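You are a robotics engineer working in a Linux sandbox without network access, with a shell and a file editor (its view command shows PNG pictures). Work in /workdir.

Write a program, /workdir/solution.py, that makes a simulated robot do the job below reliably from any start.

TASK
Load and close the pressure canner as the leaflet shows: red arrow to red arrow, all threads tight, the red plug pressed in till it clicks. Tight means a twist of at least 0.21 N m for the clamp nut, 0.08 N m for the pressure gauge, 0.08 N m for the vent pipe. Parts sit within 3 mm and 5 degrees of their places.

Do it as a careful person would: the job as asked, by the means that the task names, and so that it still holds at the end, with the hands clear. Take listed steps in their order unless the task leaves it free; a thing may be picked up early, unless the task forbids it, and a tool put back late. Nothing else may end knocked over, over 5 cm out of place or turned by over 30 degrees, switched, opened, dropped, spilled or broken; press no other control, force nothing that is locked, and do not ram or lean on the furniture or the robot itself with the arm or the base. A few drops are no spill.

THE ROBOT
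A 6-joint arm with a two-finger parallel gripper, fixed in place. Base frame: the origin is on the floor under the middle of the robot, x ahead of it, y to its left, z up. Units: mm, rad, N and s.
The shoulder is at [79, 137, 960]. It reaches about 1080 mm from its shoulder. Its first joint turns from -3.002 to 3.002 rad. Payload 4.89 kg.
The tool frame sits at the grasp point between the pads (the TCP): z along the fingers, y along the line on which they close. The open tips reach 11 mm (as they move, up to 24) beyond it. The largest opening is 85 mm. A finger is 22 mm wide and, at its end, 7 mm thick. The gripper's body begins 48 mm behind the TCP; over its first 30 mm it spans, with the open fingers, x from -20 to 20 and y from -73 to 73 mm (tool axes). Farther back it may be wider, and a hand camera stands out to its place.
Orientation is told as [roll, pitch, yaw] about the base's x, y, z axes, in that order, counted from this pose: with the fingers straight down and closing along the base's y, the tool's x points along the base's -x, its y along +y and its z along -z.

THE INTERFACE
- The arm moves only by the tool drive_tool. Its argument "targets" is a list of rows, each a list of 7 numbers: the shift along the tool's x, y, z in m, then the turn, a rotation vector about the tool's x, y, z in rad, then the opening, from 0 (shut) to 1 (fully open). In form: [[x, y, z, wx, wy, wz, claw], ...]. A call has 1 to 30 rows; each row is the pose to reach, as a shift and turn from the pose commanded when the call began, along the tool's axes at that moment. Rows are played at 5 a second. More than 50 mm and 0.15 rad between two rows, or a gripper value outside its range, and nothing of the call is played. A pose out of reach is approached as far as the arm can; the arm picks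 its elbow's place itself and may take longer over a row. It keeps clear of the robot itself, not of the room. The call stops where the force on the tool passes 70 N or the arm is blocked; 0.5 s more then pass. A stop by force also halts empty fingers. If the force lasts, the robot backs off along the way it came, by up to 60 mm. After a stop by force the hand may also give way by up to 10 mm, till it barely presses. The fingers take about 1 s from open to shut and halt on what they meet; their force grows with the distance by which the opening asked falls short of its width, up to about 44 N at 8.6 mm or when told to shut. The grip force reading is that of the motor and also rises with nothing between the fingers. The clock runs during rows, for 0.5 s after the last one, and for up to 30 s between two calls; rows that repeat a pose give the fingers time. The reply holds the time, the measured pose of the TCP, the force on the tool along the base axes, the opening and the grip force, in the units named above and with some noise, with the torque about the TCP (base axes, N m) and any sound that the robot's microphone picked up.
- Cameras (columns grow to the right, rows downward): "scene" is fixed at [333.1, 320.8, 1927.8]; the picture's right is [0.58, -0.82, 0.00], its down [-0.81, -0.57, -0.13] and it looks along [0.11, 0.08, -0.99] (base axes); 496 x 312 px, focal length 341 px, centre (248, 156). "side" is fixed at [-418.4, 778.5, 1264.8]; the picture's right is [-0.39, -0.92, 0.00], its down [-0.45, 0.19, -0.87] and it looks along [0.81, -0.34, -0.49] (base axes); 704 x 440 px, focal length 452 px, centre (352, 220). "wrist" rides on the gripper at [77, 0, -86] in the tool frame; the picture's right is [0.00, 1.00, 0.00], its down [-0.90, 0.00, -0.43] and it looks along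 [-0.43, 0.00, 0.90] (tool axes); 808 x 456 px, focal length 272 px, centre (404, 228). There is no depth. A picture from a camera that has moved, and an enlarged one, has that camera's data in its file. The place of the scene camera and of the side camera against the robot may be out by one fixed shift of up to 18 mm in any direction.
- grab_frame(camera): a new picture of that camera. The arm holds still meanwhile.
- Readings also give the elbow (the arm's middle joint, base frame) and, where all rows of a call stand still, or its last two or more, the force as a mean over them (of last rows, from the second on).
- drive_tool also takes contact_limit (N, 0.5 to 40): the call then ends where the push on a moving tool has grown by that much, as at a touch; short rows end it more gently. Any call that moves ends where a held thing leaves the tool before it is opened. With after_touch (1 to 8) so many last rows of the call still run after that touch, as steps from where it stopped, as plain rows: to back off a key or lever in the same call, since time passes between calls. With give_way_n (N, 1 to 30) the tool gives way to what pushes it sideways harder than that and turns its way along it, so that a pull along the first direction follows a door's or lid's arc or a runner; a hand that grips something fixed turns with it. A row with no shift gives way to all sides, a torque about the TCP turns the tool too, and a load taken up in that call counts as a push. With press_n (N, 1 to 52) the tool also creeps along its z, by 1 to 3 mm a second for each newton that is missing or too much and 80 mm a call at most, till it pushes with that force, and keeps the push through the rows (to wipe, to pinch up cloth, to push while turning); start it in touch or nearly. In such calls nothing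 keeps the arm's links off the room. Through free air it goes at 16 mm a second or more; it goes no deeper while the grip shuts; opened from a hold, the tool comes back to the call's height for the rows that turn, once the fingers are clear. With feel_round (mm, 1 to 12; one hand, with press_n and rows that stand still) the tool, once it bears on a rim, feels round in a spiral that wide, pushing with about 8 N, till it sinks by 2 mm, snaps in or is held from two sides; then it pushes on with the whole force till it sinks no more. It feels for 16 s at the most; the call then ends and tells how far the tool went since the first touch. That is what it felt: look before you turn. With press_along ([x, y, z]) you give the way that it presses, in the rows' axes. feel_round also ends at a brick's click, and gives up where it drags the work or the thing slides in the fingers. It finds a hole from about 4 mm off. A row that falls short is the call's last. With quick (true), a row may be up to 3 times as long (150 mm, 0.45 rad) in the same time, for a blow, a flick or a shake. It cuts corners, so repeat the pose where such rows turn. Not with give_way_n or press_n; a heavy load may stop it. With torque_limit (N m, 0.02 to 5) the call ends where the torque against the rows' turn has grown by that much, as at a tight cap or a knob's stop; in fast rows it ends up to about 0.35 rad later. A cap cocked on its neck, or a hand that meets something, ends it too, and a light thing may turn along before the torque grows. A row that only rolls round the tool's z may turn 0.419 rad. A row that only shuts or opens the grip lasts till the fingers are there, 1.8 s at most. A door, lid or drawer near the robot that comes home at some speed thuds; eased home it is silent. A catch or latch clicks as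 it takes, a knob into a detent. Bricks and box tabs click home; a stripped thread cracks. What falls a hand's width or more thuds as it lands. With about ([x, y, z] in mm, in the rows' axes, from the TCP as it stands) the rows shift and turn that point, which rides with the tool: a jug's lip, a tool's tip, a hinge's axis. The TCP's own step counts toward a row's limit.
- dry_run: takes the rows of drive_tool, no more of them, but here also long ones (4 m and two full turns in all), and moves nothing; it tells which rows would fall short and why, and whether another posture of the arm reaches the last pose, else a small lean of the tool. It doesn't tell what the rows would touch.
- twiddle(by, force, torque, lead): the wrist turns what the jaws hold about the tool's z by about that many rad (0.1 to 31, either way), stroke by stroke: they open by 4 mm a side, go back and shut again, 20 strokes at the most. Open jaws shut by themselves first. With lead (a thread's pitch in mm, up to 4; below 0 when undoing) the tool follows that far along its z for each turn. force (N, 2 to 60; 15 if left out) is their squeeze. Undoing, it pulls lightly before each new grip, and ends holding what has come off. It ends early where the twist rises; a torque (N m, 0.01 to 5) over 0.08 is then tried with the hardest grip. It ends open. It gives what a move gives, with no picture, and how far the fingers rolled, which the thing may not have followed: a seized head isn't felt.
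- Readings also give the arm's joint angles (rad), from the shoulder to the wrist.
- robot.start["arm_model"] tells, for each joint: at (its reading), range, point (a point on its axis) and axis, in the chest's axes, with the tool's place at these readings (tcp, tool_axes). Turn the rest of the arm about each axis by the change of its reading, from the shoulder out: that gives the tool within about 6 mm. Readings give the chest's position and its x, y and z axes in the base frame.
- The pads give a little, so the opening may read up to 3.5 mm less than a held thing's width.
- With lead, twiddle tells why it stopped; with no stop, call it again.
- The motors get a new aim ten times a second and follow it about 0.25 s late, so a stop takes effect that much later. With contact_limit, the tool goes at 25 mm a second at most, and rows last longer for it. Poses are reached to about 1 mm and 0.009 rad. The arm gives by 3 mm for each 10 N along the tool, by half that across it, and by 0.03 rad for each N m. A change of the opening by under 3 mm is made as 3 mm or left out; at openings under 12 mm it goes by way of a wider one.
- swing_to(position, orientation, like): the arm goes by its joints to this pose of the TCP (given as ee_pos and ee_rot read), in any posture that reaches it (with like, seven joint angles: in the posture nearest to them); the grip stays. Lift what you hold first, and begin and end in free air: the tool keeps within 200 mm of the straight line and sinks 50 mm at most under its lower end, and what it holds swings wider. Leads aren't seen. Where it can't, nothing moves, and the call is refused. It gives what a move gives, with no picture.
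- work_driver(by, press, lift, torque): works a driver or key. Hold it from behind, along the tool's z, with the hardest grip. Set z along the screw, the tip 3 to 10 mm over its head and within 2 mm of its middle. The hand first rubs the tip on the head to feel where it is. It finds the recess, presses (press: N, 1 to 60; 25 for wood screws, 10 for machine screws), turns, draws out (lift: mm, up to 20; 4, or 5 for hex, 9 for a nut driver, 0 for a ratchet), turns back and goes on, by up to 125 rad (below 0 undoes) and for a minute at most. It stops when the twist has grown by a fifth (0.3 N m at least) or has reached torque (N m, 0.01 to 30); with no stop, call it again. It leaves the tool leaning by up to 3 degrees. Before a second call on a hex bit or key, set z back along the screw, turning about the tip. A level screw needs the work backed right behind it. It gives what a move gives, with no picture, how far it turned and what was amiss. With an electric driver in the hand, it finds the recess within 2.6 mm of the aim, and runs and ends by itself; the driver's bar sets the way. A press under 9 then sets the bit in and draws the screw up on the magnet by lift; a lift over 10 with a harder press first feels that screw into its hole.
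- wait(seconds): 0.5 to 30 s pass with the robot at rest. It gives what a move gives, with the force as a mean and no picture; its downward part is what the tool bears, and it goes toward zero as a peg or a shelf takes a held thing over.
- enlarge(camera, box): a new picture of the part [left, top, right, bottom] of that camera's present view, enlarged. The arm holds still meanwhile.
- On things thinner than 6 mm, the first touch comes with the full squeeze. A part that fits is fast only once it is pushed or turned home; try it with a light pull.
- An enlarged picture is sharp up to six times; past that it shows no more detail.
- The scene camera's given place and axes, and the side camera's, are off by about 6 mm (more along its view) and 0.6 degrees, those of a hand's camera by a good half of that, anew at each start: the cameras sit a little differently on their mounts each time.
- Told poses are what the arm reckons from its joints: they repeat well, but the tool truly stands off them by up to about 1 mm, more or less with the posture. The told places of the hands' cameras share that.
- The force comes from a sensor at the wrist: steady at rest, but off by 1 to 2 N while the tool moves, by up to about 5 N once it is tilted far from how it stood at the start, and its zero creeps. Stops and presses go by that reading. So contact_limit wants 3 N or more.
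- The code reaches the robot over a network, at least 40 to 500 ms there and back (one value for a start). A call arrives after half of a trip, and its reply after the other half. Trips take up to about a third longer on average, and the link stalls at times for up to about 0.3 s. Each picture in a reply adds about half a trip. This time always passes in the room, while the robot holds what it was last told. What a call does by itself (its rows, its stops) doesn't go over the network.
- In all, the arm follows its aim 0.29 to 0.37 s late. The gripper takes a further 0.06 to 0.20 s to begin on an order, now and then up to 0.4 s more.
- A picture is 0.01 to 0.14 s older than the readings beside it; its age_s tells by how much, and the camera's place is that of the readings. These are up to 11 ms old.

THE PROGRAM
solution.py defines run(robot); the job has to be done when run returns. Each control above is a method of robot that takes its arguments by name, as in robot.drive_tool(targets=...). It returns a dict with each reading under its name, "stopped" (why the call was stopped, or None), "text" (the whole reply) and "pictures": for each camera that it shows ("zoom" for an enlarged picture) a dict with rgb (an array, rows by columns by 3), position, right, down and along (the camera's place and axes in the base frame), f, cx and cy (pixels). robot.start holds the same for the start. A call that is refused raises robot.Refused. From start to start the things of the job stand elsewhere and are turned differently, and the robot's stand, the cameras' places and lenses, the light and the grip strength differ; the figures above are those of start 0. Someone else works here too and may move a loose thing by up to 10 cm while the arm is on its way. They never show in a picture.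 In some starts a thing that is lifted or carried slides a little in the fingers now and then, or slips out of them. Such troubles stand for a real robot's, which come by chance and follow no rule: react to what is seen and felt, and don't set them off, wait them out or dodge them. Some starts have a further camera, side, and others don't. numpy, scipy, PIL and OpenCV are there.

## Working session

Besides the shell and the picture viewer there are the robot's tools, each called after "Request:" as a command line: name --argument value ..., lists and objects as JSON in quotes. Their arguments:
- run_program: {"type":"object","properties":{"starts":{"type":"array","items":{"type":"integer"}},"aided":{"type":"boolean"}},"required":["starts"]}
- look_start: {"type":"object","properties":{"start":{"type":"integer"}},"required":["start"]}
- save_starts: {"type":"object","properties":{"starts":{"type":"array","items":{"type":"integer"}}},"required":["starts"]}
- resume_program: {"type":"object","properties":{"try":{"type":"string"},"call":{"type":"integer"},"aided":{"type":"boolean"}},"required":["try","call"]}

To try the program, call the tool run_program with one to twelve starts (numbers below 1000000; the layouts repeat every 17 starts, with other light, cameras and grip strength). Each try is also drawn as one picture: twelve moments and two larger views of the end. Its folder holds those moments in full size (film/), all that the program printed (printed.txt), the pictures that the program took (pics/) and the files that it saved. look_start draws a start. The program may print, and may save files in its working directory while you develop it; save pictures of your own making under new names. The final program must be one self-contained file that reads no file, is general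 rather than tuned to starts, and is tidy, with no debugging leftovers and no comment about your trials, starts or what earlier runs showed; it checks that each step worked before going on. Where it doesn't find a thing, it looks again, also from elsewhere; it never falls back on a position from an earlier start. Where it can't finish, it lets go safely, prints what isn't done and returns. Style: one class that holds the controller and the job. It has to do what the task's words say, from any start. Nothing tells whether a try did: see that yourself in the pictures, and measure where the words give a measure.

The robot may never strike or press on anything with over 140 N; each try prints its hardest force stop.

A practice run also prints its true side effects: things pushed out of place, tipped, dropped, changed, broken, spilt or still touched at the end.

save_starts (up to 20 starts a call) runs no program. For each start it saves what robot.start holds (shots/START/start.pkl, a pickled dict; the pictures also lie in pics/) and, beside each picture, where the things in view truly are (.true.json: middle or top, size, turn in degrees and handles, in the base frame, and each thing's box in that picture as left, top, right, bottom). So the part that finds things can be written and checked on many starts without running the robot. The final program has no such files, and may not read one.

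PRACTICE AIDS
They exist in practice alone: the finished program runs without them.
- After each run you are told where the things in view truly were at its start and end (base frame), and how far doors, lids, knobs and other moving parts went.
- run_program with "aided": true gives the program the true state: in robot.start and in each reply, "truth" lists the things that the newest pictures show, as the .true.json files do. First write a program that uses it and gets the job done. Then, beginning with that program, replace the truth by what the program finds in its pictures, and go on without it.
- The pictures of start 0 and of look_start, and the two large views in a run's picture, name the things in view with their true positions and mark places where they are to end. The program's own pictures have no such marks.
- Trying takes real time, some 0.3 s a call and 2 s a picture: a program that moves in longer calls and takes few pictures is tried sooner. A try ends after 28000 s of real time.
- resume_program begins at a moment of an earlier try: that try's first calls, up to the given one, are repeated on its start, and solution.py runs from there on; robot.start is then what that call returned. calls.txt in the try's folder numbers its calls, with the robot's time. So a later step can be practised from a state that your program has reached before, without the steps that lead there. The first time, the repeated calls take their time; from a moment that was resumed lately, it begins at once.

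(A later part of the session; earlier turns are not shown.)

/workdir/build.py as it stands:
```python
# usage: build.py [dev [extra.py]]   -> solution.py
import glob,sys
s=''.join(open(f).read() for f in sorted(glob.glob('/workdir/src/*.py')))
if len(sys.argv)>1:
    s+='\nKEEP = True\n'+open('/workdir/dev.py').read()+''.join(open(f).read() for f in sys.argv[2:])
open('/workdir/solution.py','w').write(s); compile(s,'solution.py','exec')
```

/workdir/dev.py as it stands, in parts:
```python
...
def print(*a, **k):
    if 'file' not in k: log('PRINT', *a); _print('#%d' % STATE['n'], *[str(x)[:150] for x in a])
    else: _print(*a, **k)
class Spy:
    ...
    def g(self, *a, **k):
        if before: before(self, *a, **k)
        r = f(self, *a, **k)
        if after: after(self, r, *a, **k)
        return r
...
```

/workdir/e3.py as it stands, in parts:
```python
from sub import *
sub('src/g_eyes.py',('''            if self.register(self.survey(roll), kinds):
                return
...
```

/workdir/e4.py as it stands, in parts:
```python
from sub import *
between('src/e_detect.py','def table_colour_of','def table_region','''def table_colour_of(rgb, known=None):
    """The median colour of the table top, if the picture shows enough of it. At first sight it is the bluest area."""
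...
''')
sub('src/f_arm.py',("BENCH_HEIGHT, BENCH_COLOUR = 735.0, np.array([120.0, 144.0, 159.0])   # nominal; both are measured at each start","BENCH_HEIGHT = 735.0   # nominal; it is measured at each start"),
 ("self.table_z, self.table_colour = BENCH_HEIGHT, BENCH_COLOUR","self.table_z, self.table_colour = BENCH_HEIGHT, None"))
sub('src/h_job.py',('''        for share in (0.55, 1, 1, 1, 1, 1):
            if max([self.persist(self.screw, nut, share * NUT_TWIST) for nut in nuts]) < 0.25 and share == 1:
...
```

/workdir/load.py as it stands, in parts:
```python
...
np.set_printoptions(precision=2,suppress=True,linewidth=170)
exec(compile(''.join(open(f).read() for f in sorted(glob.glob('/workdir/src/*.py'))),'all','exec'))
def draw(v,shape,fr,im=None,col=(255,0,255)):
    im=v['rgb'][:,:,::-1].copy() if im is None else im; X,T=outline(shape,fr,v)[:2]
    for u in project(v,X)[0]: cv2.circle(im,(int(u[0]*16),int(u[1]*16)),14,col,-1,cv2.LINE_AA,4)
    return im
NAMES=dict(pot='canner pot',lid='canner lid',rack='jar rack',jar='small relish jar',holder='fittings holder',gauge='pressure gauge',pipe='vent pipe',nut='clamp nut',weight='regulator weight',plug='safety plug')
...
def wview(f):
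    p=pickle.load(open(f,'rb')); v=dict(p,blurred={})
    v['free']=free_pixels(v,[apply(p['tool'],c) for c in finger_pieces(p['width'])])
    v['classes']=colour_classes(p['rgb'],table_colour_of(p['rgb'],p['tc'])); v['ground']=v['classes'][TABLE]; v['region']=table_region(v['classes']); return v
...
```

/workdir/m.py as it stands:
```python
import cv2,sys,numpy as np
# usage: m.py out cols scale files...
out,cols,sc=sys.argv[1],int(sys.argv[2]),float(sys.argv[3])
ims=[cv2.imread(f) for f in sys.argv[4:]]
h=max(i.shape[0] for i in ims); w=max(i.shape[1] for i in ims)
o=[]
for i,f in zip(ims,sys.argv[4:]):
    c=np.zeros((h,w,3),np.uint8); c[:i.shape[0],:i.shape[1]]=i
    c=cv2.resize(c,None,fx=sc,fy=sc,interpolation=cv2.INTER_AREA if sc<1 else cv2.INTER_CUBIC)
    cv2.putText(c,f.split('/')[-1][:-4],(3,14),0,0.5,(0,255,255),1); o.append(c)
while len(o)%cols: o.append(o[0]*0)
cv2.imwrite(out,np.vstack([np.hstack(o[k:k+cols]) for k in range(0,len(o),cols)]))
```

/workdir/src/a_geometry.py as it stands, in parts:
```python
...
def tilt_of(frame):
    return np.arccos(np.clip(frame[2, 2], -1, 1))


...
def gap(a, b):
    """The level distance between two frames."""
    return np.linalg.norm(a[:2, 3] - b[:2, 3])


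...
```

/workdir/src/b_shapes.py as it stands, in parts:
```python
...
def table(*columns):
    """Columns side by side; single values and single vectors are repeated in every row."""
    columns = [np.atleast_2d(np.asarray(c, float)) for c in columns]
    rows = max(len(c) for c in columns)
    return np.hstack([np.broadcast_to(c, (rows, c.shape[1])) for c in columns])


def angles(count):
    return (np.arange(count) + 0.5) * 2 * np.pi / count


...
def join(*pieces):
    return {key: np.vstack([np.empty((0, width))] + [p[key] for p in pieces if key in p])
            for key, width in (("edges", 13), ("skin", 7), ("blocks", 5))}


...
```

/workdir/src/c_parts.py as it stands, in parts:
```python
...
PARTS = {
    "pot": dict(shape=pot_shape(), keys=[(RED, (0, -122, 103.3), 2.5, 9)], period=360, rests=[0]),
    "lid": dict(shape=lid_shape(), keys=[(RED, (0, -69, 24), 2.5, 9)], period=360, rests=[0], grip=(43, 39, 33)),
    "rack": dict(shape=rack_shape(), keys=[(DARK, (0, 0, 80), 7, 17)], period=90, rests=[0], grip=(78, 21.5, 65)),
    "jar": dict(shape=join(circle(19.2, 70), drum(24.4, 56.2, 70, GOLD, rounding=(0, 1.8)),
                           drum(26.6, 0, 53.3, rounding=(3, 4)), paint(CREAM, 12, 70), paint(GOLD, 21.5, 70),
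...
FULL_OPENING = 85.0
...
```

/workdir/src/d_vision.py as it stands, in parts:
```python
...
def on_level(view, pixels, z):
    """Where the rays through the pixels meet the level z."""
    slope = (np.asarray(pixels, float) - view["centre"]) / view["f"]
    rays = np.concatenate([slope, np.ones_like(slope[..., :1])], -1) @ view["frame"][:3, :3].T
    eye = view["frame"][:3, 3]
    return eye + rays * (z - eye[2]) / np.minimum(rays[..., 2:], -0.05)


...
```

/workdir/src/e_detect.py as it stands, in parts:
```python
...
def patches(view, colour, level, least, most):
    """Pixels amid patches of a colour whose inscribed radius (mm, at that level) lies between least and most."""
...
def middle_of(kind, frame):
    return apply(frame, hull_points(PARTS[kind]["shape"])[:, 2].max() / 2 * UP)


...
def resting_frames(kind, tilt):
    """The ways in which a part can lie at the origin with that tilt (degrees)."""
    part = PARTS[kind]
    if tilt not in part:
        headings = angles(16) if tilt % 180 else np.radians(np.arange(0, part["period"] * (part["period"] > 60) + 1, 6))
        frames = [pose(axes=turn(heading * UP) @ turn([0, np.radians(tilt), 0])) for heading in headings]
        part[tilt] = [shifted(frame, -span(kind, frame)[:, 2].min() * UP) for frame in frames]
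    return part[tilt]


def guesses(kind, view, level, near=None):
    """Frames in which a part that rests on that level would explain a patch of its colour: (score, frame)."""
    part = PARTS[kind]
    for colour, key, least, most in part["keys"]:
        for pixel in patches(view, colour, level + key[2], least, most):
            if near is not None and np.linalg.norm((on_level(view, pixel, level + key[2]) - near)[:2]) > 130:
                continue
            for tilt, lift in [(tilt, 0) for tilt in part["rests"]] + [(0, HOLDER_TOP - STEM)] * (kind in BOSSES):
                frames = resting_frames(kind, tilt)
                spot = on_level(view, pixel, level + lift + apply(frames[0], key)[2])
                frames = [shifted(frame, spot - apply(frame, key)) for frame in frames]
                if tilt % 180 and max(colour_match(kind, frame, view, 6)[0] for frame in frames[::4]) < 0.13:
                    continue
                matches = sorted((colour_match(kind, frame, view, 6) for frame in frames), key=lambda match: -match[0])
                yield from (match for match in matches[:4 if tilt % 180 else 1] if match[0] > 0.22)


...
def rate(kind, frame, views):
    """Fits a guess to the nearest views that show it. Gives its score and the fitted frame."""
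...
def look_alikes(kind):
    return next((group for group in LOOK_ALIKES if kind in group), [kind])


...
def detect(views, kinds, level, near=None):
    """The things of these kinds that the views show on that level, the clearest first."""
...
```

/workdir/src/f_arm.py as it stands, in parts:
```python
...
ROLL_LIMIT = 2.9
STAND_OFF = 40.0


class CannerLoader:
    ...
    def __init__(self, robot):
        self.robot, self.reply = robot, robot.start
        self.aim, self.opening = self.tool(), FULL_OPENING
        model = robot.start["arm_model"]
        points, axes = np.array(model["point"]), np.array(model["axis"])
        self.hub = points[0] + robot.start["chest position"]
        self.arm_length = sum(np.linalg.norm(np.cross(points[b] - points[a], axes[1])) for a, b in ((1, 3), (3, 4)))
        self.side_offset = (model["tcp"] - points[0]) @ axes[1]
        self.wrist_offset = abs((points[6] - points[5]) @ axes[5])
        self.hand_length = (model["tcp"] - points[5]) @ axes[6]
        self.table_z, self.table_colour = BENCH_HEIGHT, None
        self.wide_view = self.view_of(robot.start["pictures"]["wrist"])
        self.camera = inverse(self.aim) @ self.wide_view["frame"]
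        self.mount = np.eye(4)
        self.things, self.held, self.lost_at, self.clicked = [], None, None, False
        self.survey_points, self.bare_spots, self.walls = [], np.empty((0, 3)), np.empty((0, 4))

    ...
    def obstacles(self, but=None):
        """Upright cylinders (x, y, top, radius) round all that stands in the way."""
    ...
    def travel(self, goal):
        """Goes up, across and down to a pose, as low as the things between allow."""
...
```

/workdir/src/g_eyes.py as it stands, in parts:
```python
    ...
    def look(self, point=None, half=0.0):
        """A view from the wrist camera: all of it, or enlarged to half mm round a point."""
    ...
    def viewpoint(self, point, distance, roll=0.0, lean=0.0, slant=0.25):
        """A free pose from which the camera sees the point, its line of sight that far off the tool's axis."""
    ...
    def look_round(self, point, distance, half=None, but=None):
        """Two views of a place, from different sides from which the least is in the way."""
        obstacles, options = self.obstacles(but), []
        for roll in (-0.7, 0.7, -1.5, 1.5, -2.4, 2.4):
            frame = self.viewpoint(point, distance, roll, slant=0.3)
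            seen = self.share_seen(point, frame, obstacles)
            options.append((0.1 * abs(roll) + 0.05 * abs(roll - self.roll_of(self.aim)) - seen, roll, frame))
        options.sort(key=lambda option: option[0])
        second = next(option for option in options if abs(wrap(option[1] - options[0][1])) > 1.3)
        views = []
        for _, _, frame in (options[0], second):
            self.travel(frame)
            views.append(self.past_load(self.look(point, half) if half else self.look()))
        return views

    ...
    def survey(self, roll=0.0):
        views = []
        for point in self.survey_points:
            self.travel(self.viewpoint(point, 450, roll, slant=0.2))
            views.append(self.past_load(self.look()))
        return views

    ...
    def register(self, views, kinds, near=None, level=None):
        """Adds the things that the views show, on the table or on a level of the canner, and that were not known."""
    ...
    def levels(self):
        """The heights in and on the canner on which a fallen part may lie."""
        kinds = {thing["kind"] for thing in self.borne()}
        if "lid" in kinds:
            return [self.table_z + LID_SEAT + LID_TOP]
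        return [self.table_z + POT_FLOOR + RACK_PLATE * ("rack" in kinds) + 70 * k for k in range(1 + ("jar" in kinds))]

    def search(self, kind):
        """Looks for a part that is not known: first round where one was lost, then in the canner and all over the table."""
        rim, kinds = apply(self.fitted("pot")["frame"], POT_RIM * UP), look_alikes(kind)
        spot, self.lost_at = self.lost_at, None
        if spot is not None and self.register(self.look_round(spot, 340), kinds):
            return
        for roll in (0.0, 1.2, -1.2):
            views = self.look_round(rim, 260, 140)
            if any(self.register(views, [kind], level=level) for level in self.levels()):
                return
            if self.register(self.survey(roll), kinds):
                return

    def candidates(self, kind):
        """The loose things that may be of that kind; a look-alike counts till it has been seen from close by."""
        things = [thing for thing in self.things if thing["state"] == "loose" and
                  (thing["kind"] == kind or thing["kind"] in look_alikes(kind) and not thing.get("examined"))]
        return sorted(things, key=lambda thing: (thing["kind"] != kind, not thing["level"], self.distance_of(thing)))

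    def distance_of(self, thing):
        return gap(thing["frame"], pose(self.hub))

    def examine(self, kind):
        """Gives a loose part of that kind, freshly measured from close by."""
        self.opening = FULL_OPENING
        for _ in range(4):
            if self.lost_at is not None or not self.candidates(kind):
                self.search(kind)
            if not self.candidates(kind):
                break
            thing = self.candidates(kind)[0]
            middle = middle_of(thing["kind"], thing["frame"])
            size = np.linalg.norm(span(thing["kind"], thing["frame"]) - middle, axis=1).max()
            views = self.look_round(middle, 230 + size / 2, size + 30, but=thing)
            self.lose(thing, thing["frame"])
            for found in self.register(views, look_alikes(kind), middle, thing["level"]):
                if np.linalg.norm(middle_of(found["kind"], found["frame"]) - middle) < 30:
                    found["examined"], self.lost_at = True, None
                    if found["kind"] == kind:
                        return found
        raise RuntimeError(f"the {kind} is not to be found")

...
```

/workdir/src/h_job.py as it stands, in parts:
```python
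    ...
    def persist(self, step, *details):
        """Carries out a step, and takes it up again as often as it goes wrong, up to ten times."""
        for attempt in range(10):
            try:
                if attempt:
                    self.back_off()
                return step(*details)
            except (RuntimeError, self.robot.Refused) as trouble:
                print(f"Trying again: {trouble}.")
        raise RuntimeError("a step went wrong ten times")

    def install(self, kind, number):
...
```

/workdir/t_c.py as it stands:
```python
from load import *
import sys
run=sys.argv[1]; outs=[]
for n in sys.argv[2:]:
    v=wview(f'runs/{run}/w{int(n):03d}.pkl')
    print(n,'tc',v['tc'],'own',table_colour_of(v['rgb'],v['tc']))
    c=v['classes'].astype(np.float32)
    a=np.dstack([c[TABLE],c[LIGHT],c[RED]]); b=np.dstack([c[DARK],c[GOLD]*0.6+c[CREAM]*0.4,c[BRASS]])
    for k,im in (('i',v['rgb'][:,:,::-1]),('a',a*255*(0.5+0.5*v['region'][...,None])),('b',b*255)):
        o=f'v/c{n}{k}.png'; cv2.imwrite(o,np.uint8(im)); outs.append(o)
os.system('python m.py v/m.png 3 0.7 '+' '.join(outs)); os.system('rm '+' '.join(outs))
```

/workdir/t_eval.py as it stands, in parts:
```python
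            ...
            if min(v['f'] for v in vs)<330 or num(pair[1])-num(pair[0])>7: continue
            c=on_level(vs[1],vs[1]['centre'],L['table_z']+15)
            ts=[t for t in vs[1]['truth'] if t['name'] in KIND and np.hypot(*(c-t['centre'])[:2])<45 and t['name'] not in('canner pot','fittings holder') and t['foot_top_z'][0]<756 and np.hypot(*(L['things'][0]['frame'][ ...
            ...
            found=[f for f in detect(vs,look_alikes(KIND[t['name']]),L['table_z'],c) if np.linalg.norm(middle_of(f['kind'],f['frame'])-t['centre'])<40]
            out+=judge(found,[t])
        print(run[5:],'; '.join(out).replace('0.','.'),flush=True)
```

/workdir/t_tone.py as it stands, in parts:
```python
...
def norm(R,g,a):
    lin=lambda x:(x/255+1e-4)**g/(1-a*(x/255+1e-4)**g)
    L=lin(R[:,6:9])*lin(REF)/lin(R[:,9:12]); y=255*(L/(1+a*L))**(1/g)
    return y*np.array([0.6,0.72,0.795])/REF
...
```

```bash
cd /workdir && sed -i "s/c=on_level(vs\[1\],vs\[1\]\['centre'\],/c=on_level(vs[1],np.array(vs[1]['rgb'].shape[1::-1])\/2,/; s/            out+=judge(found,\[t\])/            r=judge(found,[t]); out+=r+(['@%d,%d'%tuple(map(num,pair))] if len(r)>1 or not r[0].islower() or found[0]['score']<0.5 else [])/" t_eval.py && export OMP_NUM_THREADS=1 OPENBLAS_NUM_THREADS=1; (python t_eval.py close 0 > e0.txt &  python t_eval.py close 1 > e1.txt; wait); sort e0.txt e1.txt
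```

```text
010_start0 rack .90; jar .81; jar .84; jar .84; jar .84; lid .89; nut .81; nut .89; nut .88; nut .91; PIPE MISSED; FALSE pipe .34; @494,496; gaug .60; plug 1.00; weig .74
010_start10 rack .88; jar .82; jar .81; jar .80; jar .82; lid .90; nut .96; nut .91; nut .93; nut .93; pipe .89
010_start11 rack .90; jar .78; jar .82; jar .84; jar .81; lid .86; nut .80; nut .88; nut .85
010_start13 rack .90; jar .85; jar .81; jar .85; jar .81; lid .89; nut .92; nut .85; nut .91; nut .88; pipe .69; gaug .68; plug .98; weig .79
010_start9 rack .89; jar .80; jar .81; jar .76; jar .77; lid .88; nut .86; nut .89; nut .86; nut .77; pipe .83; gaug .70; plug .99; weig .77
012_start20 rack .87; jar .75; jar .78; jar .80; jar .79; lid .92; nut .91; nut .91; nut .95; nut .95; pipe .94; gaug .72; plug 1.00; weig .85
012_start22 rack .84; jar .81; jar .78; jar .76; jar .81; lid .89; nut .85; nut .89; nut .90; nut .85; gaug .73; PIPE MISSED; FALSE pipe .37; @730,733; pipe .53; plug 1.00; weig .86
012_start24 rack .80; jar .68; jar .71; jar .73; jar .76
012_start27 rack .85; jar .68; jar .70; jar .72; jar .73; lid .88; nut .81; nut .84; nut .82; nut .85
012_start28 rack .89; jar .78; jar .82; jar .82; jar .82; lid .88; nut .86; nut .89; nut .89; nut .89; pipe .81; pipe .83; gaug .55; gaug .72; plug 1.00; weig .79
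012_start40 rack .87; jar .72; jar .77; jar .71; jar .77; lid .93; weig .91; nut .88; nut .91; nut .91; nut .88; gaug .65; pipe .86; plug .99
015_start114 rack .84; jar .71; jar .78; jar .71; gaug .68; jar .69; lid .86; nut .80; weig .85; nut .83; nut .87; nut .80; pipe .77
015_start118 rack .55; jar .71; jar .77; jar .78; gaug .67; jar .70; lid .84; nut .90; nut .92; nut .88; weig .82; nut .84; pipe .85; plug 1.00
015_start213 rack .89; jar .83; jar .78; jar .81; jar .83; jar .81; lid .91; nut .91; nut .91; nut .92; nut .94; pipe .91; pipe .78; gaug .80; gaug .69; gaug .53; plug 1.00; weig .83
015_start219 rack .86; jar .73; jar .77; jar .78; jar .75; lid .86; nut .84; nut .86; nut .85; weig .82; nut .89; gaug .51
015_start24 rack .79; jar .71; jar .73; jar .72; jar .74; jar .79; lid .90; nut .87; nut .92; nut .95; nut .89; gaug .73; pipe .83; pipe .84; plug 1.00; weig .87
015_start27 rack .85; jar .68; jar .66; jar .71; jar .72; lid .87; nut .81; nut .84; nut .82; nut .82; gaug .52; pipe .85; pipe .77; plug .93; weig .87
```

```bash
cd /workdir && cat > t_one.py <<'EOF'
from load import *
import sys
outs=[]
for spec in sys.argv[1:]:
    run,kind,ns=spec.split(':'); vs=[wview(f'runs/{run}/w{int(n):03d}.pkl') for n in ns.split(',')]
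    c=on_level(vs[-1],np.array(vs[-1]['rgb'].shape[1::-1])/2,750)
    found=detect(vs,look_alikes(kind),vs[0]['tz'],c)
    print(spec,[(f['kind'],round(float(f['score']),2),middle_of(f['kind'],f['frame']).round(),round(np.degrees(tilt_of(f['frame'])))) for f in found],[(t['centre'],t['tilt']) for t in vs[-1]['truth'] if t['name']==NAMES[kind]])
    for k,v in enumerate(vs):
        im=v['rgb'][:,:,::-1].copy()
        for f in found: draw(v,PARTS[f['kind']]['shape'],f['frame'],im)
        o=f'v/{run}_{ns.split(",")[k]}.png'; cv2.imwrite(o,im); outs.append(o)
os.system('python m.py v/m.png 2 0.9 '+' '.join(outs)); os.system('rm '+' '.join(outs))
EOF
python t_one.py 010_start0:pipe:494,496 012_start22:pipe:730,733; grep -n "#49[0-9]\|#50[0-9]" runs/010_start0/log.txt | cut -c1-200 | head; grep -n "#7[23][0-9]\|#74[0-9]" runs/012_start22/log.txt | cut -c1-200 | head -20
```

```text
010_start0:pipe:494,496 [('pipe', 0.34, array([741., 162., 745.]), 89)] [([732.0, 152.0, 745.0], 90)]
012_start22:pipe:730,733 [('pipe', 0.37, array([912., 419., 742.]), 89)] [([917.0, 432.0, 745.0], 90)]
216: 990.5 #491 inspect sup 0.85 d [-0.6 -0.3 -0.2] tilt 0.1 dyaw -9.0 ERR [-0.1 -0.  -0.7] tilt 0/0 yaw -41/28
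217: 990.5 #491 ==== install pipe 0
218: 999.0 #496 register pipe 0.63 [746 169 745] t90 ERR [ 0.2  0.  -0.5] tilt 90/90 yaw -39/-130
219: 999.0 #496 plan lean 55 tilt 35 roll 2.2 w 23 open 45 at [-9.  15.5 27.6]
220:1011.3 #500 pregrasp sup 0.90 d [-0.4 -0.   0.1] tilt 0.6 dyaw 0.7 col 0.71 ERR [-0.1 -0.1 -0.6] tilt 90/90 yaw -38/-130
221:1016.0 #502    drive 8 {'contact_limit': 6} p [728.0, 147.9, 762.1] F [0.3, -0.6, 0.2] Mz 0.07 w 45.2 q6 2.18  
222:1017.8 #503 picked w 24.1
223:1029.3 #508 refit None True sup 0.84 d [-0.3  0.1 -0.1] tilt 0.0 dyaw -0.1 ERR [-0.3  1.2 -1.5] tilt 0/0 yaw -44/-45
224:1029.3 #508 refit lid True sup 0.83 d [-0.  0. -0.] tilt 0.0 dyaw -0.0 ERR [ 0.3  0.1 -1.4] tilt 0/0 yaw -44/-45
284:1472.5 #720    drive 1 {} p [572.1, 672.6, 900.2] F [-2.3, -1.9, 0.4] Mz 0.12 w 44.5 q6 0.501  
285:1473.4 #721    drive 1 {} p [572.1, 672.7, 900.2] F [-2.3, -1.5, 0.4] Mz 0.13 w 44.5 q6 0.536  
286:1474.4 #722    drive 1 {} p [572.1, 672.7, 900.2] F [-2.2, -1.7, 1.0] Mz 0.42 w 44.5 q6 0.562  
287:1476.6 #724 tighten True target 0.25 zero -0.020 last 0.387
288:1479.7 #726 screwed gauge 0 turned 19.07
289:1479.7 #726 ==== install pipe 0
290:1492.0 #733 register pipe 0.72 [909 411 743] t90 ERR [-1.1 -0.1 -2.3] tilt 90/90 yaw -163/72
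291:1492.0 #733 plan None
292:1492.0 #733 plan lean 89 tilt 15 roll 0.7 w 42 open 64 at [-16.3   6.6  21. ]
293:1500.1 #736 pregrasp sup 0.90 d [-0.4  0.4  0.1] tilt 1.1 dyaw 74.3 col 0.66 ERR [-1.3  0.2 -2.5] tilt 91/90 yaw -89/72
294:1504.9 #738    drive 8 {'contact_limit': 6} p [909.8, 433.0, 758.6] F [-0.1, -0.3, 0.4] Mz -0.01 w 64.5 q6 0.691  
295:1507.1 #739 picked w 43.9
296:1513.2 #743 hold sup 0.98 d [ 0.  -0.5 -0.2] tilt 0.4 dyaw 19.8 moved [ 0.  -0.5 -0.2] ERR [-1.7  0.6 -2.9] tilt 90/90 yaw -19/-94
297:1518.0 #745    drive 10 {'contact_limit': 4} p [822.2, 175.5, 759.6] F [0.2, 0.2, 0.7] Mz -0.01 w 43.9 q6 -0.014 stopped in row 10: the force on the tool changed by as much as was asked; the comma
```

View /workdir/v/m.png

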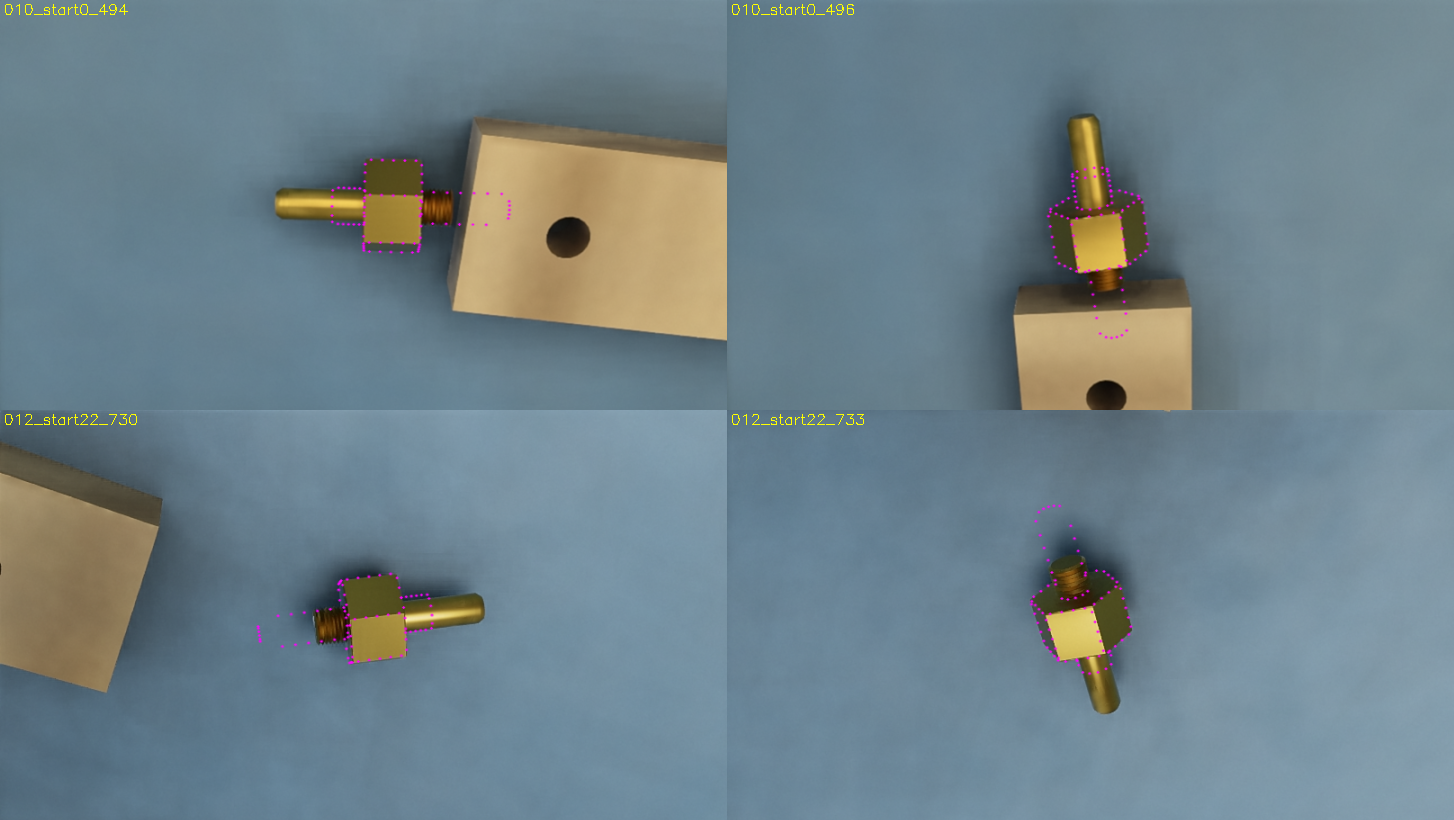

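```bash
cd /workdir && cat > t_g.py <<'EOF'
from load import *
import sys
run,kind,ns=sys.argv[1].split(':'); vs=[wview(f'runs/{run}/w{int(n):03d}.pkl') for n in ns.split(',')]
c=on_level(vs[-1],np.array(vs[-1]['rgb'].shape[1::-1])/2,750); level=vs[0]['tz']
print(level)
for v in vs:
    for col,key,a,b in PARTS[kind]['keys']: print(col,on_level(v,patches(v,col,level+key[2],a,b),level+key[2])[:,:2].round().tolist())
ranked=sorted((g for v in vs for g in guesses(kind,v,level,c)),key=lambda g:-g[0]); tried=[]
for s,frame in ranked:
    fresh = all(np.linalg.norm((frame - old)[:3, 3]) > 6 or frame[:3, 2] @ old[:3, 2] < 0.9 for old in tried)
    if fresh:
        tried.append(frame); r,f=rate(kind,frame,vs)
        print('%.2f'%s,middle_of(kind,frame).round(),frame[:3,2].round(2),'-> %.2f'%r,middle_of(kind,f).round(),f[:3,2].round(2))
    if len(tried)>17: break
EOF
python t_g.py 012_start22:pipe:730,733; python t_g.py 010_start0:pipe:494,496
```

```text
732.6041821476886
6 [[912.0, 427.0]]
7 [[911.0, 426.0]]
6 [[910.0, 424.0]]
7 [[910.0, 424.0]]
0.89 [913. 426. 754.] [0. 0. 1.] -> 0.20 [911. 424. 754.] [-0.  0.  1.]
0.85 [914. 429. 747.] [0.18 0.89 0.42] -> 0.36 [914. 431. 746.] [0.18 0.95 0.27]
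0.78 [910. 419. 747.] [-0.5  -0.75  0.42] -> 0.20 [910. 419. 747.] [-0.44 -0.8   0.42]
0.76 [907. 421. 766.] [0. 0. 1.] -> 0.13 [907. 422. 764.] [ 0. -0.  1.]
0.72 [911. 425. 747.] [-0.5  -0.75  0.42] -> 0.17 [911. 426. 748.] [-0.47 -0.75  0.46]
0.69 [913. 435. 743.] [0.56 0.83 0.  ] -> 0.18 [913. 433. 743.] [ 0.49  0.87 -0.04]
0.65 [912. 422. 747.] [-0.75 -0.5   0.42] -> 0.21 [909. 420. 748.] [-0.59 -0.51  0.62]
0.54 [912. 419. 743.] [-0.2  -0.98  0.  ] -> 0.37 [912. 419. 742.] [-0.31 -0.95  0.02]
0.54 [910. 424. 747.] [-0.89  0.18  0.42] -> 0.10 [907. 424. 747.] [-0.89  0.2   0.42]
734.2696397060138
6 [[736.0, 158.0]]
7 [[735.0, 159.0]]
6 [[736.0, 158.0]]
7 [[736.0, 157.0]]
0.87 [736. 158. 755.] [0. 0. 1.] -> 0.14 [735. 161. 756.] [-0.  0.  1.]
0.80 [735. 156. 767.] [0. 0. 1.] -> 0.10 [735. 155. 767.] [ 0. -0.  1.]
0.72 [731. 151. 749.] [-0.5  -0.75  0.42] -> 0.21 [731. 151. 749.] [-0.59 -0.69  0.42]
0.64 [731. 151. 749.] [-0.75 -0.5   0.42] -> 0.25 [731. 152. 748.] [-0.68 -0.63  0.38]
0.57 [729. 161. 749.] [-0.75  0.5   0.42] -> 0.08 [729. 160. 749.] [-0.82  0.4   0.41]
0.55 [739. 162. 745.] [0.56 0.83 0.  ] -> 0.34 [741. 162. 745.] [0.64 0.77 0.01]
0.47 [743. 157. 745.] [ 0.98 -0.2   0.  ] -> 0.08 [744. 158. 745.] [ 0.99 -0.15  0.06]
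```

```bash
cd /workdir && cat sub.py && python - <<'EOF'
def sub(path,a,b):
    path='/workdir/src/'+path; s=open(path).read(); assert s.count(a)==1,(path,a,s.count(a)); open(path,'w').write(s.replace(a,b))
sub('e_detect.py','headings = angles(16) if tilt % 180','headings = angles(24) if tilt % 180')
sub('e_detect.py','for frame in frames[::4]) < 0.13','for frame in frames[::6]) < 0.13')
sub('e_detect.py','''            fresh = all(np.linalg.norm((frame - old)[:3, 3]) > 6 or frame[:3, 2] @ old[:3, 2] < 0.9 for old in tried)
            if fresh and sum(gap(frame, old) < 45 for old in tried) < 14 and len(tried) < 40:
''','''            fresh = all(np.linalg.norm((frame - old)[:3, 3]) > 6 or frame[:3, 2] @ old[:3, 2] < 0.93 for old in tried)
            if fresh and sum(gap(frame, old) < 45 for old in tried) < 18 and len(tried) < 48:
''')
sub('f_arm.py','''STAND_OFF = 40.0
''','''STAND_OFF = 40.0
VANTAGES = ((0.0, 0.0), (0.35, 0.3), (-0.35, 0.15))   # the rolls and leans by which repeated looks differ
''')
sub('f_arm.py','''        self.things, self.held, self.lost_at, self.clicked = [], None, None, False
''','''        self.things, self.held, self.lost_at, self.clicked, self.misses = [], None, None, False, 0
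''')
sub('g_eyes.py','''        obstacles, options = self.obstacles(but), []
        for roll in (-0.7, 0.7, -1.5, 1.5, -2.4, 2.4):
            frame = self.viewpoint(point, distance, roll, slant=0.3)
''','''        obstacles, options = self.obstacles(but), []
        offset, lean = VANTAGES[self.misses % len(VANTAGES)]
        for roll in offset + np.array([-0.7, 0.7, -1.5, 1.5, -2.4, 2.4]):
            frame = self.viewpoint(point, distance, roll, lean, slant=0.3)
''')
sub('g_eyes.py','''        views = []
        for point in self.survey_points:
            self.travel(self.viewpoint(point, 450, roll, slant=0.2))
''','''        views, (offset, lean) = [], VANTAGES[self.misses % len(VANTAGES)]
        for point in self.survey_points:
            self.travel(self.viewpoint(point, 450, roll + offset, lean, slant=0.2))
''')
sub('g_eyes.py','''        """Looks for a part that is not known: first round where one was lost, then in the canner and all over the table."""
''','''        """Looks for a part round where one was lost, then in the canner and, if none is known, all over the table."""
''')
sub('g_eyes.py','''            if any(self.register(views, [kind], level=level) for level in self.levels()):
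                return
            if self.register(self.survey(roll), kinds):
                return
''','''            in_canner = any(self.register(views, [kind], level=level) for level in self.levels())
            if in_canner or self.candidates(kind) or self.register(self.survey(roll), kinds):
                return
''')
sub('g_eyes.py','''        return sorted(things, key=lambda thing: (thing["kind"] != kind, not thing["level"], self.distance_of(thing)))
''','''        return sorted(things, key=lambda thing: (thing["kind"] != kind, not thing["level"], thing["score"] < 0.3,
                                                 self.distance_of(thing)))
''')
sub('g_eyes.py','''        """Gives a loose part of that kind, freshly measured from close by."""
        self.opening = FULL_OPENING
        for _ in range(4):
''','''        """Gives a loose part of that kind, freshly measured from close by. A doubtful one gets another look."""
        self.opening = FULL_OPENING
        for _ in range(6):
''')
sub('g_eyes.py','''                if np.linalg.norm(middle_of(found["kind"], found["frame"]) - middle) < 30:
                    found["examined"], self.lost_at = True, None
                    if found["kind"] == kind:
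                        return found
''','''                centred = np.linalg.norm(middle_of(found["kind"], found["frame"]) - middle) < 30
                found["examined"], self.lost_at = centred and found["score"] > 0.45 - 0.03 * self.misses, None
                if found["examined"] and found["kind"] == kind:
                    return found
            self.misses += 1
''')
sub('h_job.py','''        for attempt in range(10):
            try:
                if attempt:
''','''        self.misses = 0
        for attempt in range(10):
            try:
                if attempt:
''')
sub('h_job.py','''                print(f"Trying again: {trouble}.")
''','''                print(f"Trying again: {trouble}.")
                self.misses += 1
''')
EOF
export OMP_NUM_THREADS=1 OPENBLAS_NUM_THREADS=1; (python t_eval.py close 0 > e0.txt &  python t_eval.py close 1 > e1.txt; wait); sort e0.txt e1.txt | sed 's/ nut \.[789].;//g; s/ jar \.[78].;//g'
```

```text
def sub(f,*pairs):
    s=open(f).read()
    for a,b in pairs:
        assert s.count(a)==1,(f,s.count(a),a); s=s.replace(a,b)
    open(f,'w').write(s)
def between(f,a,b,new):
    s=open(f).read(); i=s.index(a); j=s.index(b,i) if b else len(s); open(f,'w').write(s[:i]+new+s[j:])
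010_start0 rack .90; lid .89; pipe .69; gaug .60; plug 1.00; weig .74
010_start10 rack .88; lid .90; pipe .91
010_start11 rack .90; lid .86; nut .85
010_start13 rack .90; lid .89; pipe .69; gaug .68; plug .98; weig .79
010_start9 rack .89; lid .88; pipe .83; gaug .70; plug .99; weig .77
012_start20 rack .87; lid .92; pipe .94; gaug .72; plug 1.00; weig .85
012_start22 rack .84; lid .89; gaug .73; pipe .80; pipe .84; plug 1.00; weig .86
012_start24 rack .80; jar .68; jar .76
012_start27 rack .85; jar .68; lid .88; nut .85
012_start28 rack .89; lid .88; pipe .81; pipe .83; gaug .55; gaug .71; plug 1.00; weig .79
012_start40 rack .87; lid .93; weig .91; gaug .65; pipe .86; plug .99
015_start114 rack .84; gaug .68; jar .69; lid .86; weig .85; pipe .77
015_start118 rack .55; gaug .67; lid .84; weig .82; pipe .85; plug 1.00
015_start213 rack .89; lid .91; pipe .90; pipe .88; gaug .80; gaug .69; gaug .54; plug 1.00; weig .83
015_start219 rack .86; lid .86; weig .82; gaug .51
015_start24 rack .79; lid .90; gaug .73; pipe .83; pipe .84; plug 1.00; weig .87
015_start27 rack .85; jar .68; jar .66; lid .87; gaug .52; FALSE gauge .25; @577,580; pipe .84; pipe .77; plug .93; weig .87
```

```bash
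cd /workdir && python build.py dev; df -h /workdir | tail -1; du -sh runs
```

```text
/dev/vda        252G  7.5G   74G  10% /
5.8G	runs
```

Request:
run_program --starts '[114,219,116,8,216,105]' --aided true

```text
start 114: the program ran to its end; ended at 1600 s after 782 calls; force stops 0; side effects: none; picture: runs/016_start114/film.png
truly, at the start (base frame, mm): canner pot middle [540.0, 465.0, 800.0], turned -47.0 degrees; jar rack middle [712.0, 271.0, 779.0], turned -45.0 degrees; small relish jar middle [511.0, 254.0, 770.0], turned -46.0 degrees; small relish jar middle [870.0, 67.0, 770.0], turned 7.0 degrees; small relish jar middle [616.0, 96.0, 770.0], turned -158.0 degrees; small relish jar middle [709.0, -48.0, 770.0], turned 119.0 degrees; canner lid middle [257.0, 820.0, 761.0], turned -98.0 degrees; regulator weight middle [233.0, 437.0, 748.0], turned 10.0 degrees; clamp nut middle [187.0, 492.0, 743.0], turned -156.0 degrees; clamp nut middle [283.0, 480.0, 743.0], turned 113.0 degrees; clamp nut middle [416.0, 216.0, 743.0], turned 174.0 degrees; clamp nut middle [402.0, 614.0, 743.0], turned 12.0 degrees; pressure gauge middle [901.0, 184.0, 756.0], turned 133.0 degrees; vent pipe middle [765.0, 402.0, 745.0], turned 66.0 degrees; safety plug middle [781.0, -7.0, 746.0], turned -71.0 degrees
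truly, at the end (base frame, mm): canner pot middle [539.0, 465.0, 800.0], turned -48.0 degrees; jar rack middle [548.0, 473.0, 785.0], turned -48.0 degrees; small relish jar middle [550.0, 525.0, 781.0], turned 18.0 degrees; small relish jar middle [600.0, 470.0, 781.0], turned 12.0 degrees; small relish jar middle [495.0, 476.0, 781.0], turned -154.0 degrees; small relish jar middle [546.0, 420.0, 781.0], turned 48.0 degrees; canner lid middle [548.0, 473.0, 859.0], turned -48.0 degrees; regulator weight middle [562.0, 410.0, 897.0], turned -15.0 degrees; clamp nut middle [428.0, 479.0, 858.0], turned 158.0 degrees; clamp nut middle [553.0, 592.0, 858.0], turned 80.0 degrees; clamp nut middle [666.0, 467.0, 858.0], turned 138.0 degrees; clamp nut middle [542.0, 354.0, 858.0], turned 21.0 degrees; pressure gauge middle [595.0, 516.0, 879.0], turned -168.0 degrees; vent pipe middle [561.0, 410.0, 880.0], turned -146.0 degrees; safety plug middle [487.0, 492.0, 868.0], turned -21.0 degrees; leaflet middle [777.0, 594.0, 868.0], turned -47.0 degrees
#781 The canner is loaded and closed.

start 219: the program ran to its end; ended at 2512 s after 1221 calls; force stops 0; side effects: none; picture: runs/016_start219/film.png
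truly, at the start (base frame, mm): canner pot middle [525.0, 526.0, 800.0], turned -45.0 degrees; jar rack middle [747.0, 377.0, 779.0], turned -45.0 degrees; small relish jar middle [697.0, 223.0, 770.0], turned -140.0 degrees; small relish jar middle [580.0, 309.0, 770.0], turned -88.0 degrees; small relish jar middle [868.0, 149.0, 770.0], turned -143.0 degrees; small relish jar middle [730.0, 103.0, 770.0], turned 142.0 degrees; canner lid middle [345.0, 791.0, 761.0], turned -98.0 degrees; regulator weight middle [423.0, 387.0, 748.0], turned -43.0 degrees; clamp nut middle [266.0, 574.0, 743.0], turned 44.0 degrees; clamp nut middle [201.0, 680.0, 743.0], turned 127.0 degrees; clamp nut middle [325.0, 475.0, 743.0], turned -42.0 degrees; clamp nut middle [568.0, 707.0, 743.0], turned 90.0 degrees; pressure gauge middle [842.0, 482.0, 756.0], turned -139.0 degrees; vent pipe middle [963.0, 287.0, 745.0], turned -92.0 degrees; safety plug middle [595.0, 201.0, 746.0], turned 104.0 degrees
truly, at the end (base frame, mm): canner pot middle [525.0, 525.0, 800.0], turned -45.0 degrees; jar rack middle [534.0, 533.0, 785.0], turned -46.0 degrees; small relish jar middle [482.0, 534.0, 781.0], turned -148.0 degrees; small relish jar middle [534.0, 586.0, 781.0], turned -21.0 degrees; small relish jar middle [587.0, 533.0, 781.0], turned -136.0 degrees; small relish jar middle [533.0, 483.0, 781.0], turned -136.0 degrees; canner lid middle [534.0, 533.0, 859.0], turned -45.0 degrees; regulator weight middle [423.0, 387.0, 748.0], turned -43.0 degrees; clamp nut middle [414.0, 534.0, 858.0], turned 11.0 degrees; clamp nut middle [534.0, 652.0, 858.0], turned 81.0 degrees; clamp nut middle [652.0, 532.0, 858.0], turned -76.0 degrees; clamp nut middle [532.0, 414.0, 858.0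], turned 173.0 degrees; pressure gauge middle [579.0, 578.0, 879.0], turned -131.0 degrees; vent pipe middle [815.0, 59.0, 745.0], turned -91.0 degrees; safety plug middle [595.0, 201.0, 746.0], turned 104.0 degrees; fittings holder middle [852.0, 273.0, 745.0], turned -45.0 degrees
#698 Trying again: the pipe cannot be taken as it lies.
#757 Trying again: the pipe cannot be taken as it lies.
#816 Trying again: the pipe cannot be taken as it lies.
#872 Trying again: the pipe cannot be taken as it lies.
#931 Trying again: the pipe cannot be taken as it lies.
#990 Trying again: the pipe cannot be taken as it lies.
#1046 Trying again: the pipe cannot be taken as it lies.
#1105 Trying again: the pipe cannot be taken as it lies.
#1164 Trying again: the pipe cannot be taken as it lies.
#1220 Trying again: the pipe cannot be taken as it lies.
#1220 Stopped: a step went wrong ten times. Not done: pipe, plug, weight.

start 116: the program ran to its end; ended at 1724 s after 878 calls; force stops 0; side effects: none; picture: runs/016_start116/film.png
truly, at the start (base frame, mm): canner pot middle [513.0, 503.0, 800.0], turned -49.0 degrees; jar rack middle [760.0, 362.0, 779.0], turned 136.0 degrees; small relish jar middle [701.0, 36.0, 770.0], turned 38.0 degrees; small relish jar middle [597.0, 265.0, 770.0], turned -87.0 degrees; small relish jar middle [656.0, 178.0, 770.0], turned -76.0 degrees; small relish jar middle [743.0, 111.0, 770.0], turned -143.0 degrees; canner lid middle [357.0, 757.0, 761.0], turned 137.0 degrees; regulator weight middle [279.0, 492.0, 748.0], turned 32.0 degrees; clamp nut middle [137.0, 642.0, 743.0], turned 85.0 degrees; clamp nut middle [38.0, 698.0, 743.0], turned -139.0 degrees; clamp nut middle [223.0, 560.0, 743.0], turned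 93.0 degrees; clamp nut middle [267.0, 631.0, 743.0], turned -154.0 degrees; pressure gauge middle [912.0, 164.0, 756.0], turned 176.0 degrees; vent pipe middle [902.0, 233.0, 750.0], turned -25.0 degrees; safety plug middle [576.0, 194.0, 746.0], turned 127.0 degrees
truly, at the end (base frame, mm): canner pot middle [511.0, 503.0, 800.0], turned -49.0 degrees; jar rack middle [521.0, 510.0, 785.0], turned 131.0 degrees; small relish jar middle [518.0, 458.0, 781.0], turned 131.0 degrees; small relish jar middle [525.0, 562.0, 781.0], turned -21.0 degrees; small relish jar middle [469.0, 514.0, 781.0], turned -75.0 degrees; small relish jar middle [573.0, 506.0, 781.0], turned -140.0 degrees; canner lid middle [520.0, 511.0, 859.0], turned -48.0 degrees; regulator weight middle [533.0, 448.0, 897.0], turned 25.0 degrees; clamp nut middle [401.0, 518.0, 858.0], turned 13.0 degrees; clamp nut middle [513.0, 392.0, 858.0], turned 145.0 degrees; clamp nut middle [639.0, 503.0, 858.0], turned 42.0 degrees; clamp nut middle [528.0, 629.0, 858.0], turned 154.0 degrees; pressure gauge middle [568.0, 554.0, 879.0], turned -130.0 degrees; vent pipe middle [533.0, 448.0, 880.0], turned 19.0 degrees; safety plug middle [459.0, 531.0, 868.0], turned 170.0 degrees
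#43 Trying again: the rack has been moved.
#877 The canner is loaded and closed.

start 8: the program ran to its end; ended at 1618 s after 773 calls; force stops 0; side effects: none; picture: runs/016_start8/film.png
truly, at the start (base frame, mm): canner pot middle [542.0, 459.0, 800.0], turned -42.0 degrees; jar rack middle [740.0, 289.0, 779.0], turned -41.0 degrees; small relish jar middle [513.0, 238.0, 770.0], turned 20.0 degrees; small relish jar middle [617.0, 195.0, 770.0], turned -24.0 degrees; small relish jar middle [707.0, 81.0, 770.0], turned 41.0 degrees; small relish jar middle [949.0, 123.0, 770.0], turned -78.0 degrees; canner lid middle [356.0, 718.0, 761.0], turned -145.0 degrees; regulator weight middle [289.0, 520.0, 748.0], turned -129.0 degrees; clamp nut middle [217.0, 570.0, 743.0], turned -63.0 degrees; clamp nut middle [172.0, 640.0, 743.0], turned 55.0 degrees; clamp nut middle [374.0, 360.0, 743.0], turned -151.0 degrees; clamp nut middle [131.0, 751.0, 743.0], turned 82.0 degrees; pressure gauge middle [795.0, 49.0, 756.0], turned -82.0 degrees; vent pipe middle [599.0, 99.0, 745.0], turned 140.0 degrees; safety plug middle [955.0, 316.0, 746.0], turned 64.0 degrees
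truly, at the end (base frame, mm): canner pot middle [541.0, 459.0, 800.0], turned -42.0 degrees; jar rack middle [548.0, 468.0, 785.0], turned -43.0 degrees; small relish jar middle [547.0, 520.0, 781.0], turned 90.0 degrees; small relish jar middle [496.0, 466.0, 781.0], turned -30.0 degrees; small relish jar middle [551.0, 417.0, 781.0], turned 128.0 degrees; small relish jar middle [600.0, 471.0, 781.0], turned -71.0 degrees; canner lid middle [550.0, 468.0, 859.0], turned -42.0 degrees; regulator weight middle [570.0, 408.0, 897.0], turned -163.0 degrees; clamp nut middle [430.0, 462.0, 858.0], turned -100.0 degrees; clamp nut middle [543.0, 587.0, 858.0], turned 14.0 degrees; clamp nut middle [668.0, 474.0, 858.0], turned -166.0 degrees; clamp nut middle [555.0, 349.0, 858.0], turned -3.0 degrees; pressure gauge middle [592.0, 516.0, 879.0], turned -37.0 degrees; vent pipe middle [569.0, 407.0, 880.0], turned -19.0 degrees; safety plug middle [487.0, 481.0, 868.0], turned 88.0 degrees; leaflet middle [777.0, 571.0, 868.0], turned -46.0 degrees
#41 Trying again: the rack has been moved.
#772 The canner is loaded and closed.

start 216: the program ran to its end; ended at 1942 s after 806 calls; force stops 0; side effects: none; picture: runs/016_start216/film.png
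truly, at the start (base frame, mm): canner pot middle [540.0, 465.0, 800.0], turned -47.0 degrees; jar rack middle [712.0, 271.0, 779.0], turned -45.0 degrees; small relish jar middle [511.0, 254.0, 770.0], turned -46.0 degrees; small relish jar middle [870.0, 67.0, 770.0], turned 7.0 degrees; small relish jar middle [616.0, 96.0, 770.0], turned -158.0 degrees; small relish jar middle [708.0, -49.0, 770.0], turned 119.0 degrees; canner lid middle [257.0, 820.0, 761.0], turned -98.0 degrees; regulator weight middle [234.0, 437.0, 748.0], turned 10.0 degrees; clamp nut middle [187.0, 492.0, 743.0], turned -156.0 degrees; clamp nut middle [283.0, 479.0, 743.0], turned 113.0 degrees; clamp nut middle [416.0, 216.0, 743.0], turned 174.0 degrees; clamp nut middle [402.0, 614.0, 743.0], turned 12.0 degrees; pressure gauge middle [901.0, 184.0, 756.0], turned 133.0 degrees; vent pipe middle [766.0, 401.0, 745.0], turned 66.0 degrees; safety plug middle [781.0, -7.0, 746.0], turned -71.0 degrees; fittings holder middle [820.0, 163.0, 745.0], turned -41.0 degrees
truly, at the end (base frame, mm): canner pot middle [541.0, 466.0, 800.0], turned -49.0 degrees; jar rack middle [549.0, 474.0, 785.0], turned -49.0 degrees; small relish jar middle [553.0, 526.0, 781.0], turned 16.0 degrees; small relish jar middle [601.0, 471.0, 781.0], turned 11.0 degrees; small relish jar middle [498.0, 477.0, 781.0], turned -154.0 degrees; small relish jar middle [547.0, 423.0, 781.0], turned 47.0 degrees; canner lid middle [550.0, 473.0, 859.0], turned -49.0 degrees; regulator weight middle [563.0, 411.0, 897.0], turned -2.0 degrees; clamp nut middle [431.0, 481.0, 858.0], turned 155.0 degrees; clamp nut middle [557.0, 593.0, 858.0], turned 79.0 degrees; clamp nut middle [668.0, 467.0, 858.0], turned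 135.0 degrees; clamp nut middle [542.0, 355.0, 858.0], turned 30.0 degrees; pressure gauge middle [598.0, 515.0, 879.0], turned -173.0 degrees; vent pipe middle [562.0, 410.0, 880.0], turned -146.0 degrees; safety plug middle [489.0, 494.0, 868.0], turned -21.0 degrees; leaflet middle [777.0, 594.0, 868.0], turned -47.0 degrees
#66 Trying again: the jar has been moved.
#805 The canner is loaded and closed.

start 105: the program ran to its end; ended at 1517 s after 772 calls; force stops 0; side effects: none; picture: runs/016_start105/film.png
truly, at the start (base frame, mm): canner pot middle [466.0, 466.0, 800.0], turned -39.0 degrees; jar rack middle [677.0, 306.0, 779.0], turned -45.0 degrees; small relish jar middle [398.0, 303.0, 770.0], turned -41.0 degrees; small relish jar middle [583.0, 162.0, 770.0], turned 172.0 degrees; small relish jar middle [855.0, 83.0, 770.0], turned 137.0 degrees; small relish jar middle [735.0, 1.0, 770.0], turned -53.0 degrees; canner lid middle [294.0, 834.0, 761.0], turned 72.0 degrees; regulator weight middle [315.0, 373.0, 748.0], turned 27.0 degrees; clamp nut middle [167.0, 690.0, 743.0], turned 47.0 degrees; clamp nut middle [64.0, 690.0, 743.0], turned 121.0 degrees; clamp nut middle [151.0, 510.0, 743.0], turned -78.0 degrees; clamp nut middle [224.0, 539.0, 743.0], turned 17.0 degrees; pressure gauge middle [909.0, 196.0, 756.0], turned -13.0 degrees; vent pipe middle [603.0, 26.0, 745.0], turned 108.0 degrees; safety plug middle [629.0, -4.0, 746.0], turned -60.0 degrees
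truly, at the end (base frame, mm): canner pot middle [466.0, 466.0, 800.0], turned -39.0 degrees; jar rack middle [473.0, 476.0, 785.0], turned -39.0 degrees; small relish jar middle [467.0, 527.0, 781.0], turned 18.0 degrees; small relish jar middle [421.0, 471.0, 781.0], turned -174.0 degrees; small relish jar middle [525.0, 481.0, 781.0], turned 151.0 degrees; small relish jar middle [478.0, 424.0, 781.0], turned -114.0 degrees; canner lid middle [473.0, 475.0, 859.0], turned -39.0 degrees; regulator weight middle [497.0, 416.0, 897.0], turned 11.0 degrees; clamp nut middle [485.0, 357.0, 858.0], turned -37.0 degrees; clamp nut middle [461.0, 593.0, 858.0], turned 57.0 degrees; clamp nut middle [591.0, 487.0, 858.0], turned -140.0 degrees; clamp nut middle [355.0, 463.0, 858.0], turned -20.0 degrees; pressure gauge middle [513.0, 525.0, 879.0], turned 26.0 degrees; vent pipe middle [496.0, 416.0, 880.0], turned 0.0 degrees; safety plug middle [410.0, 485.0, 868.0], turned -1.0 degrees; leaflet middle [781.0, 656.0, 868.0], turned -49.0 degrees
#188 Trying again: the nut has been moved.
#771 The canner is loaded and closed.
```

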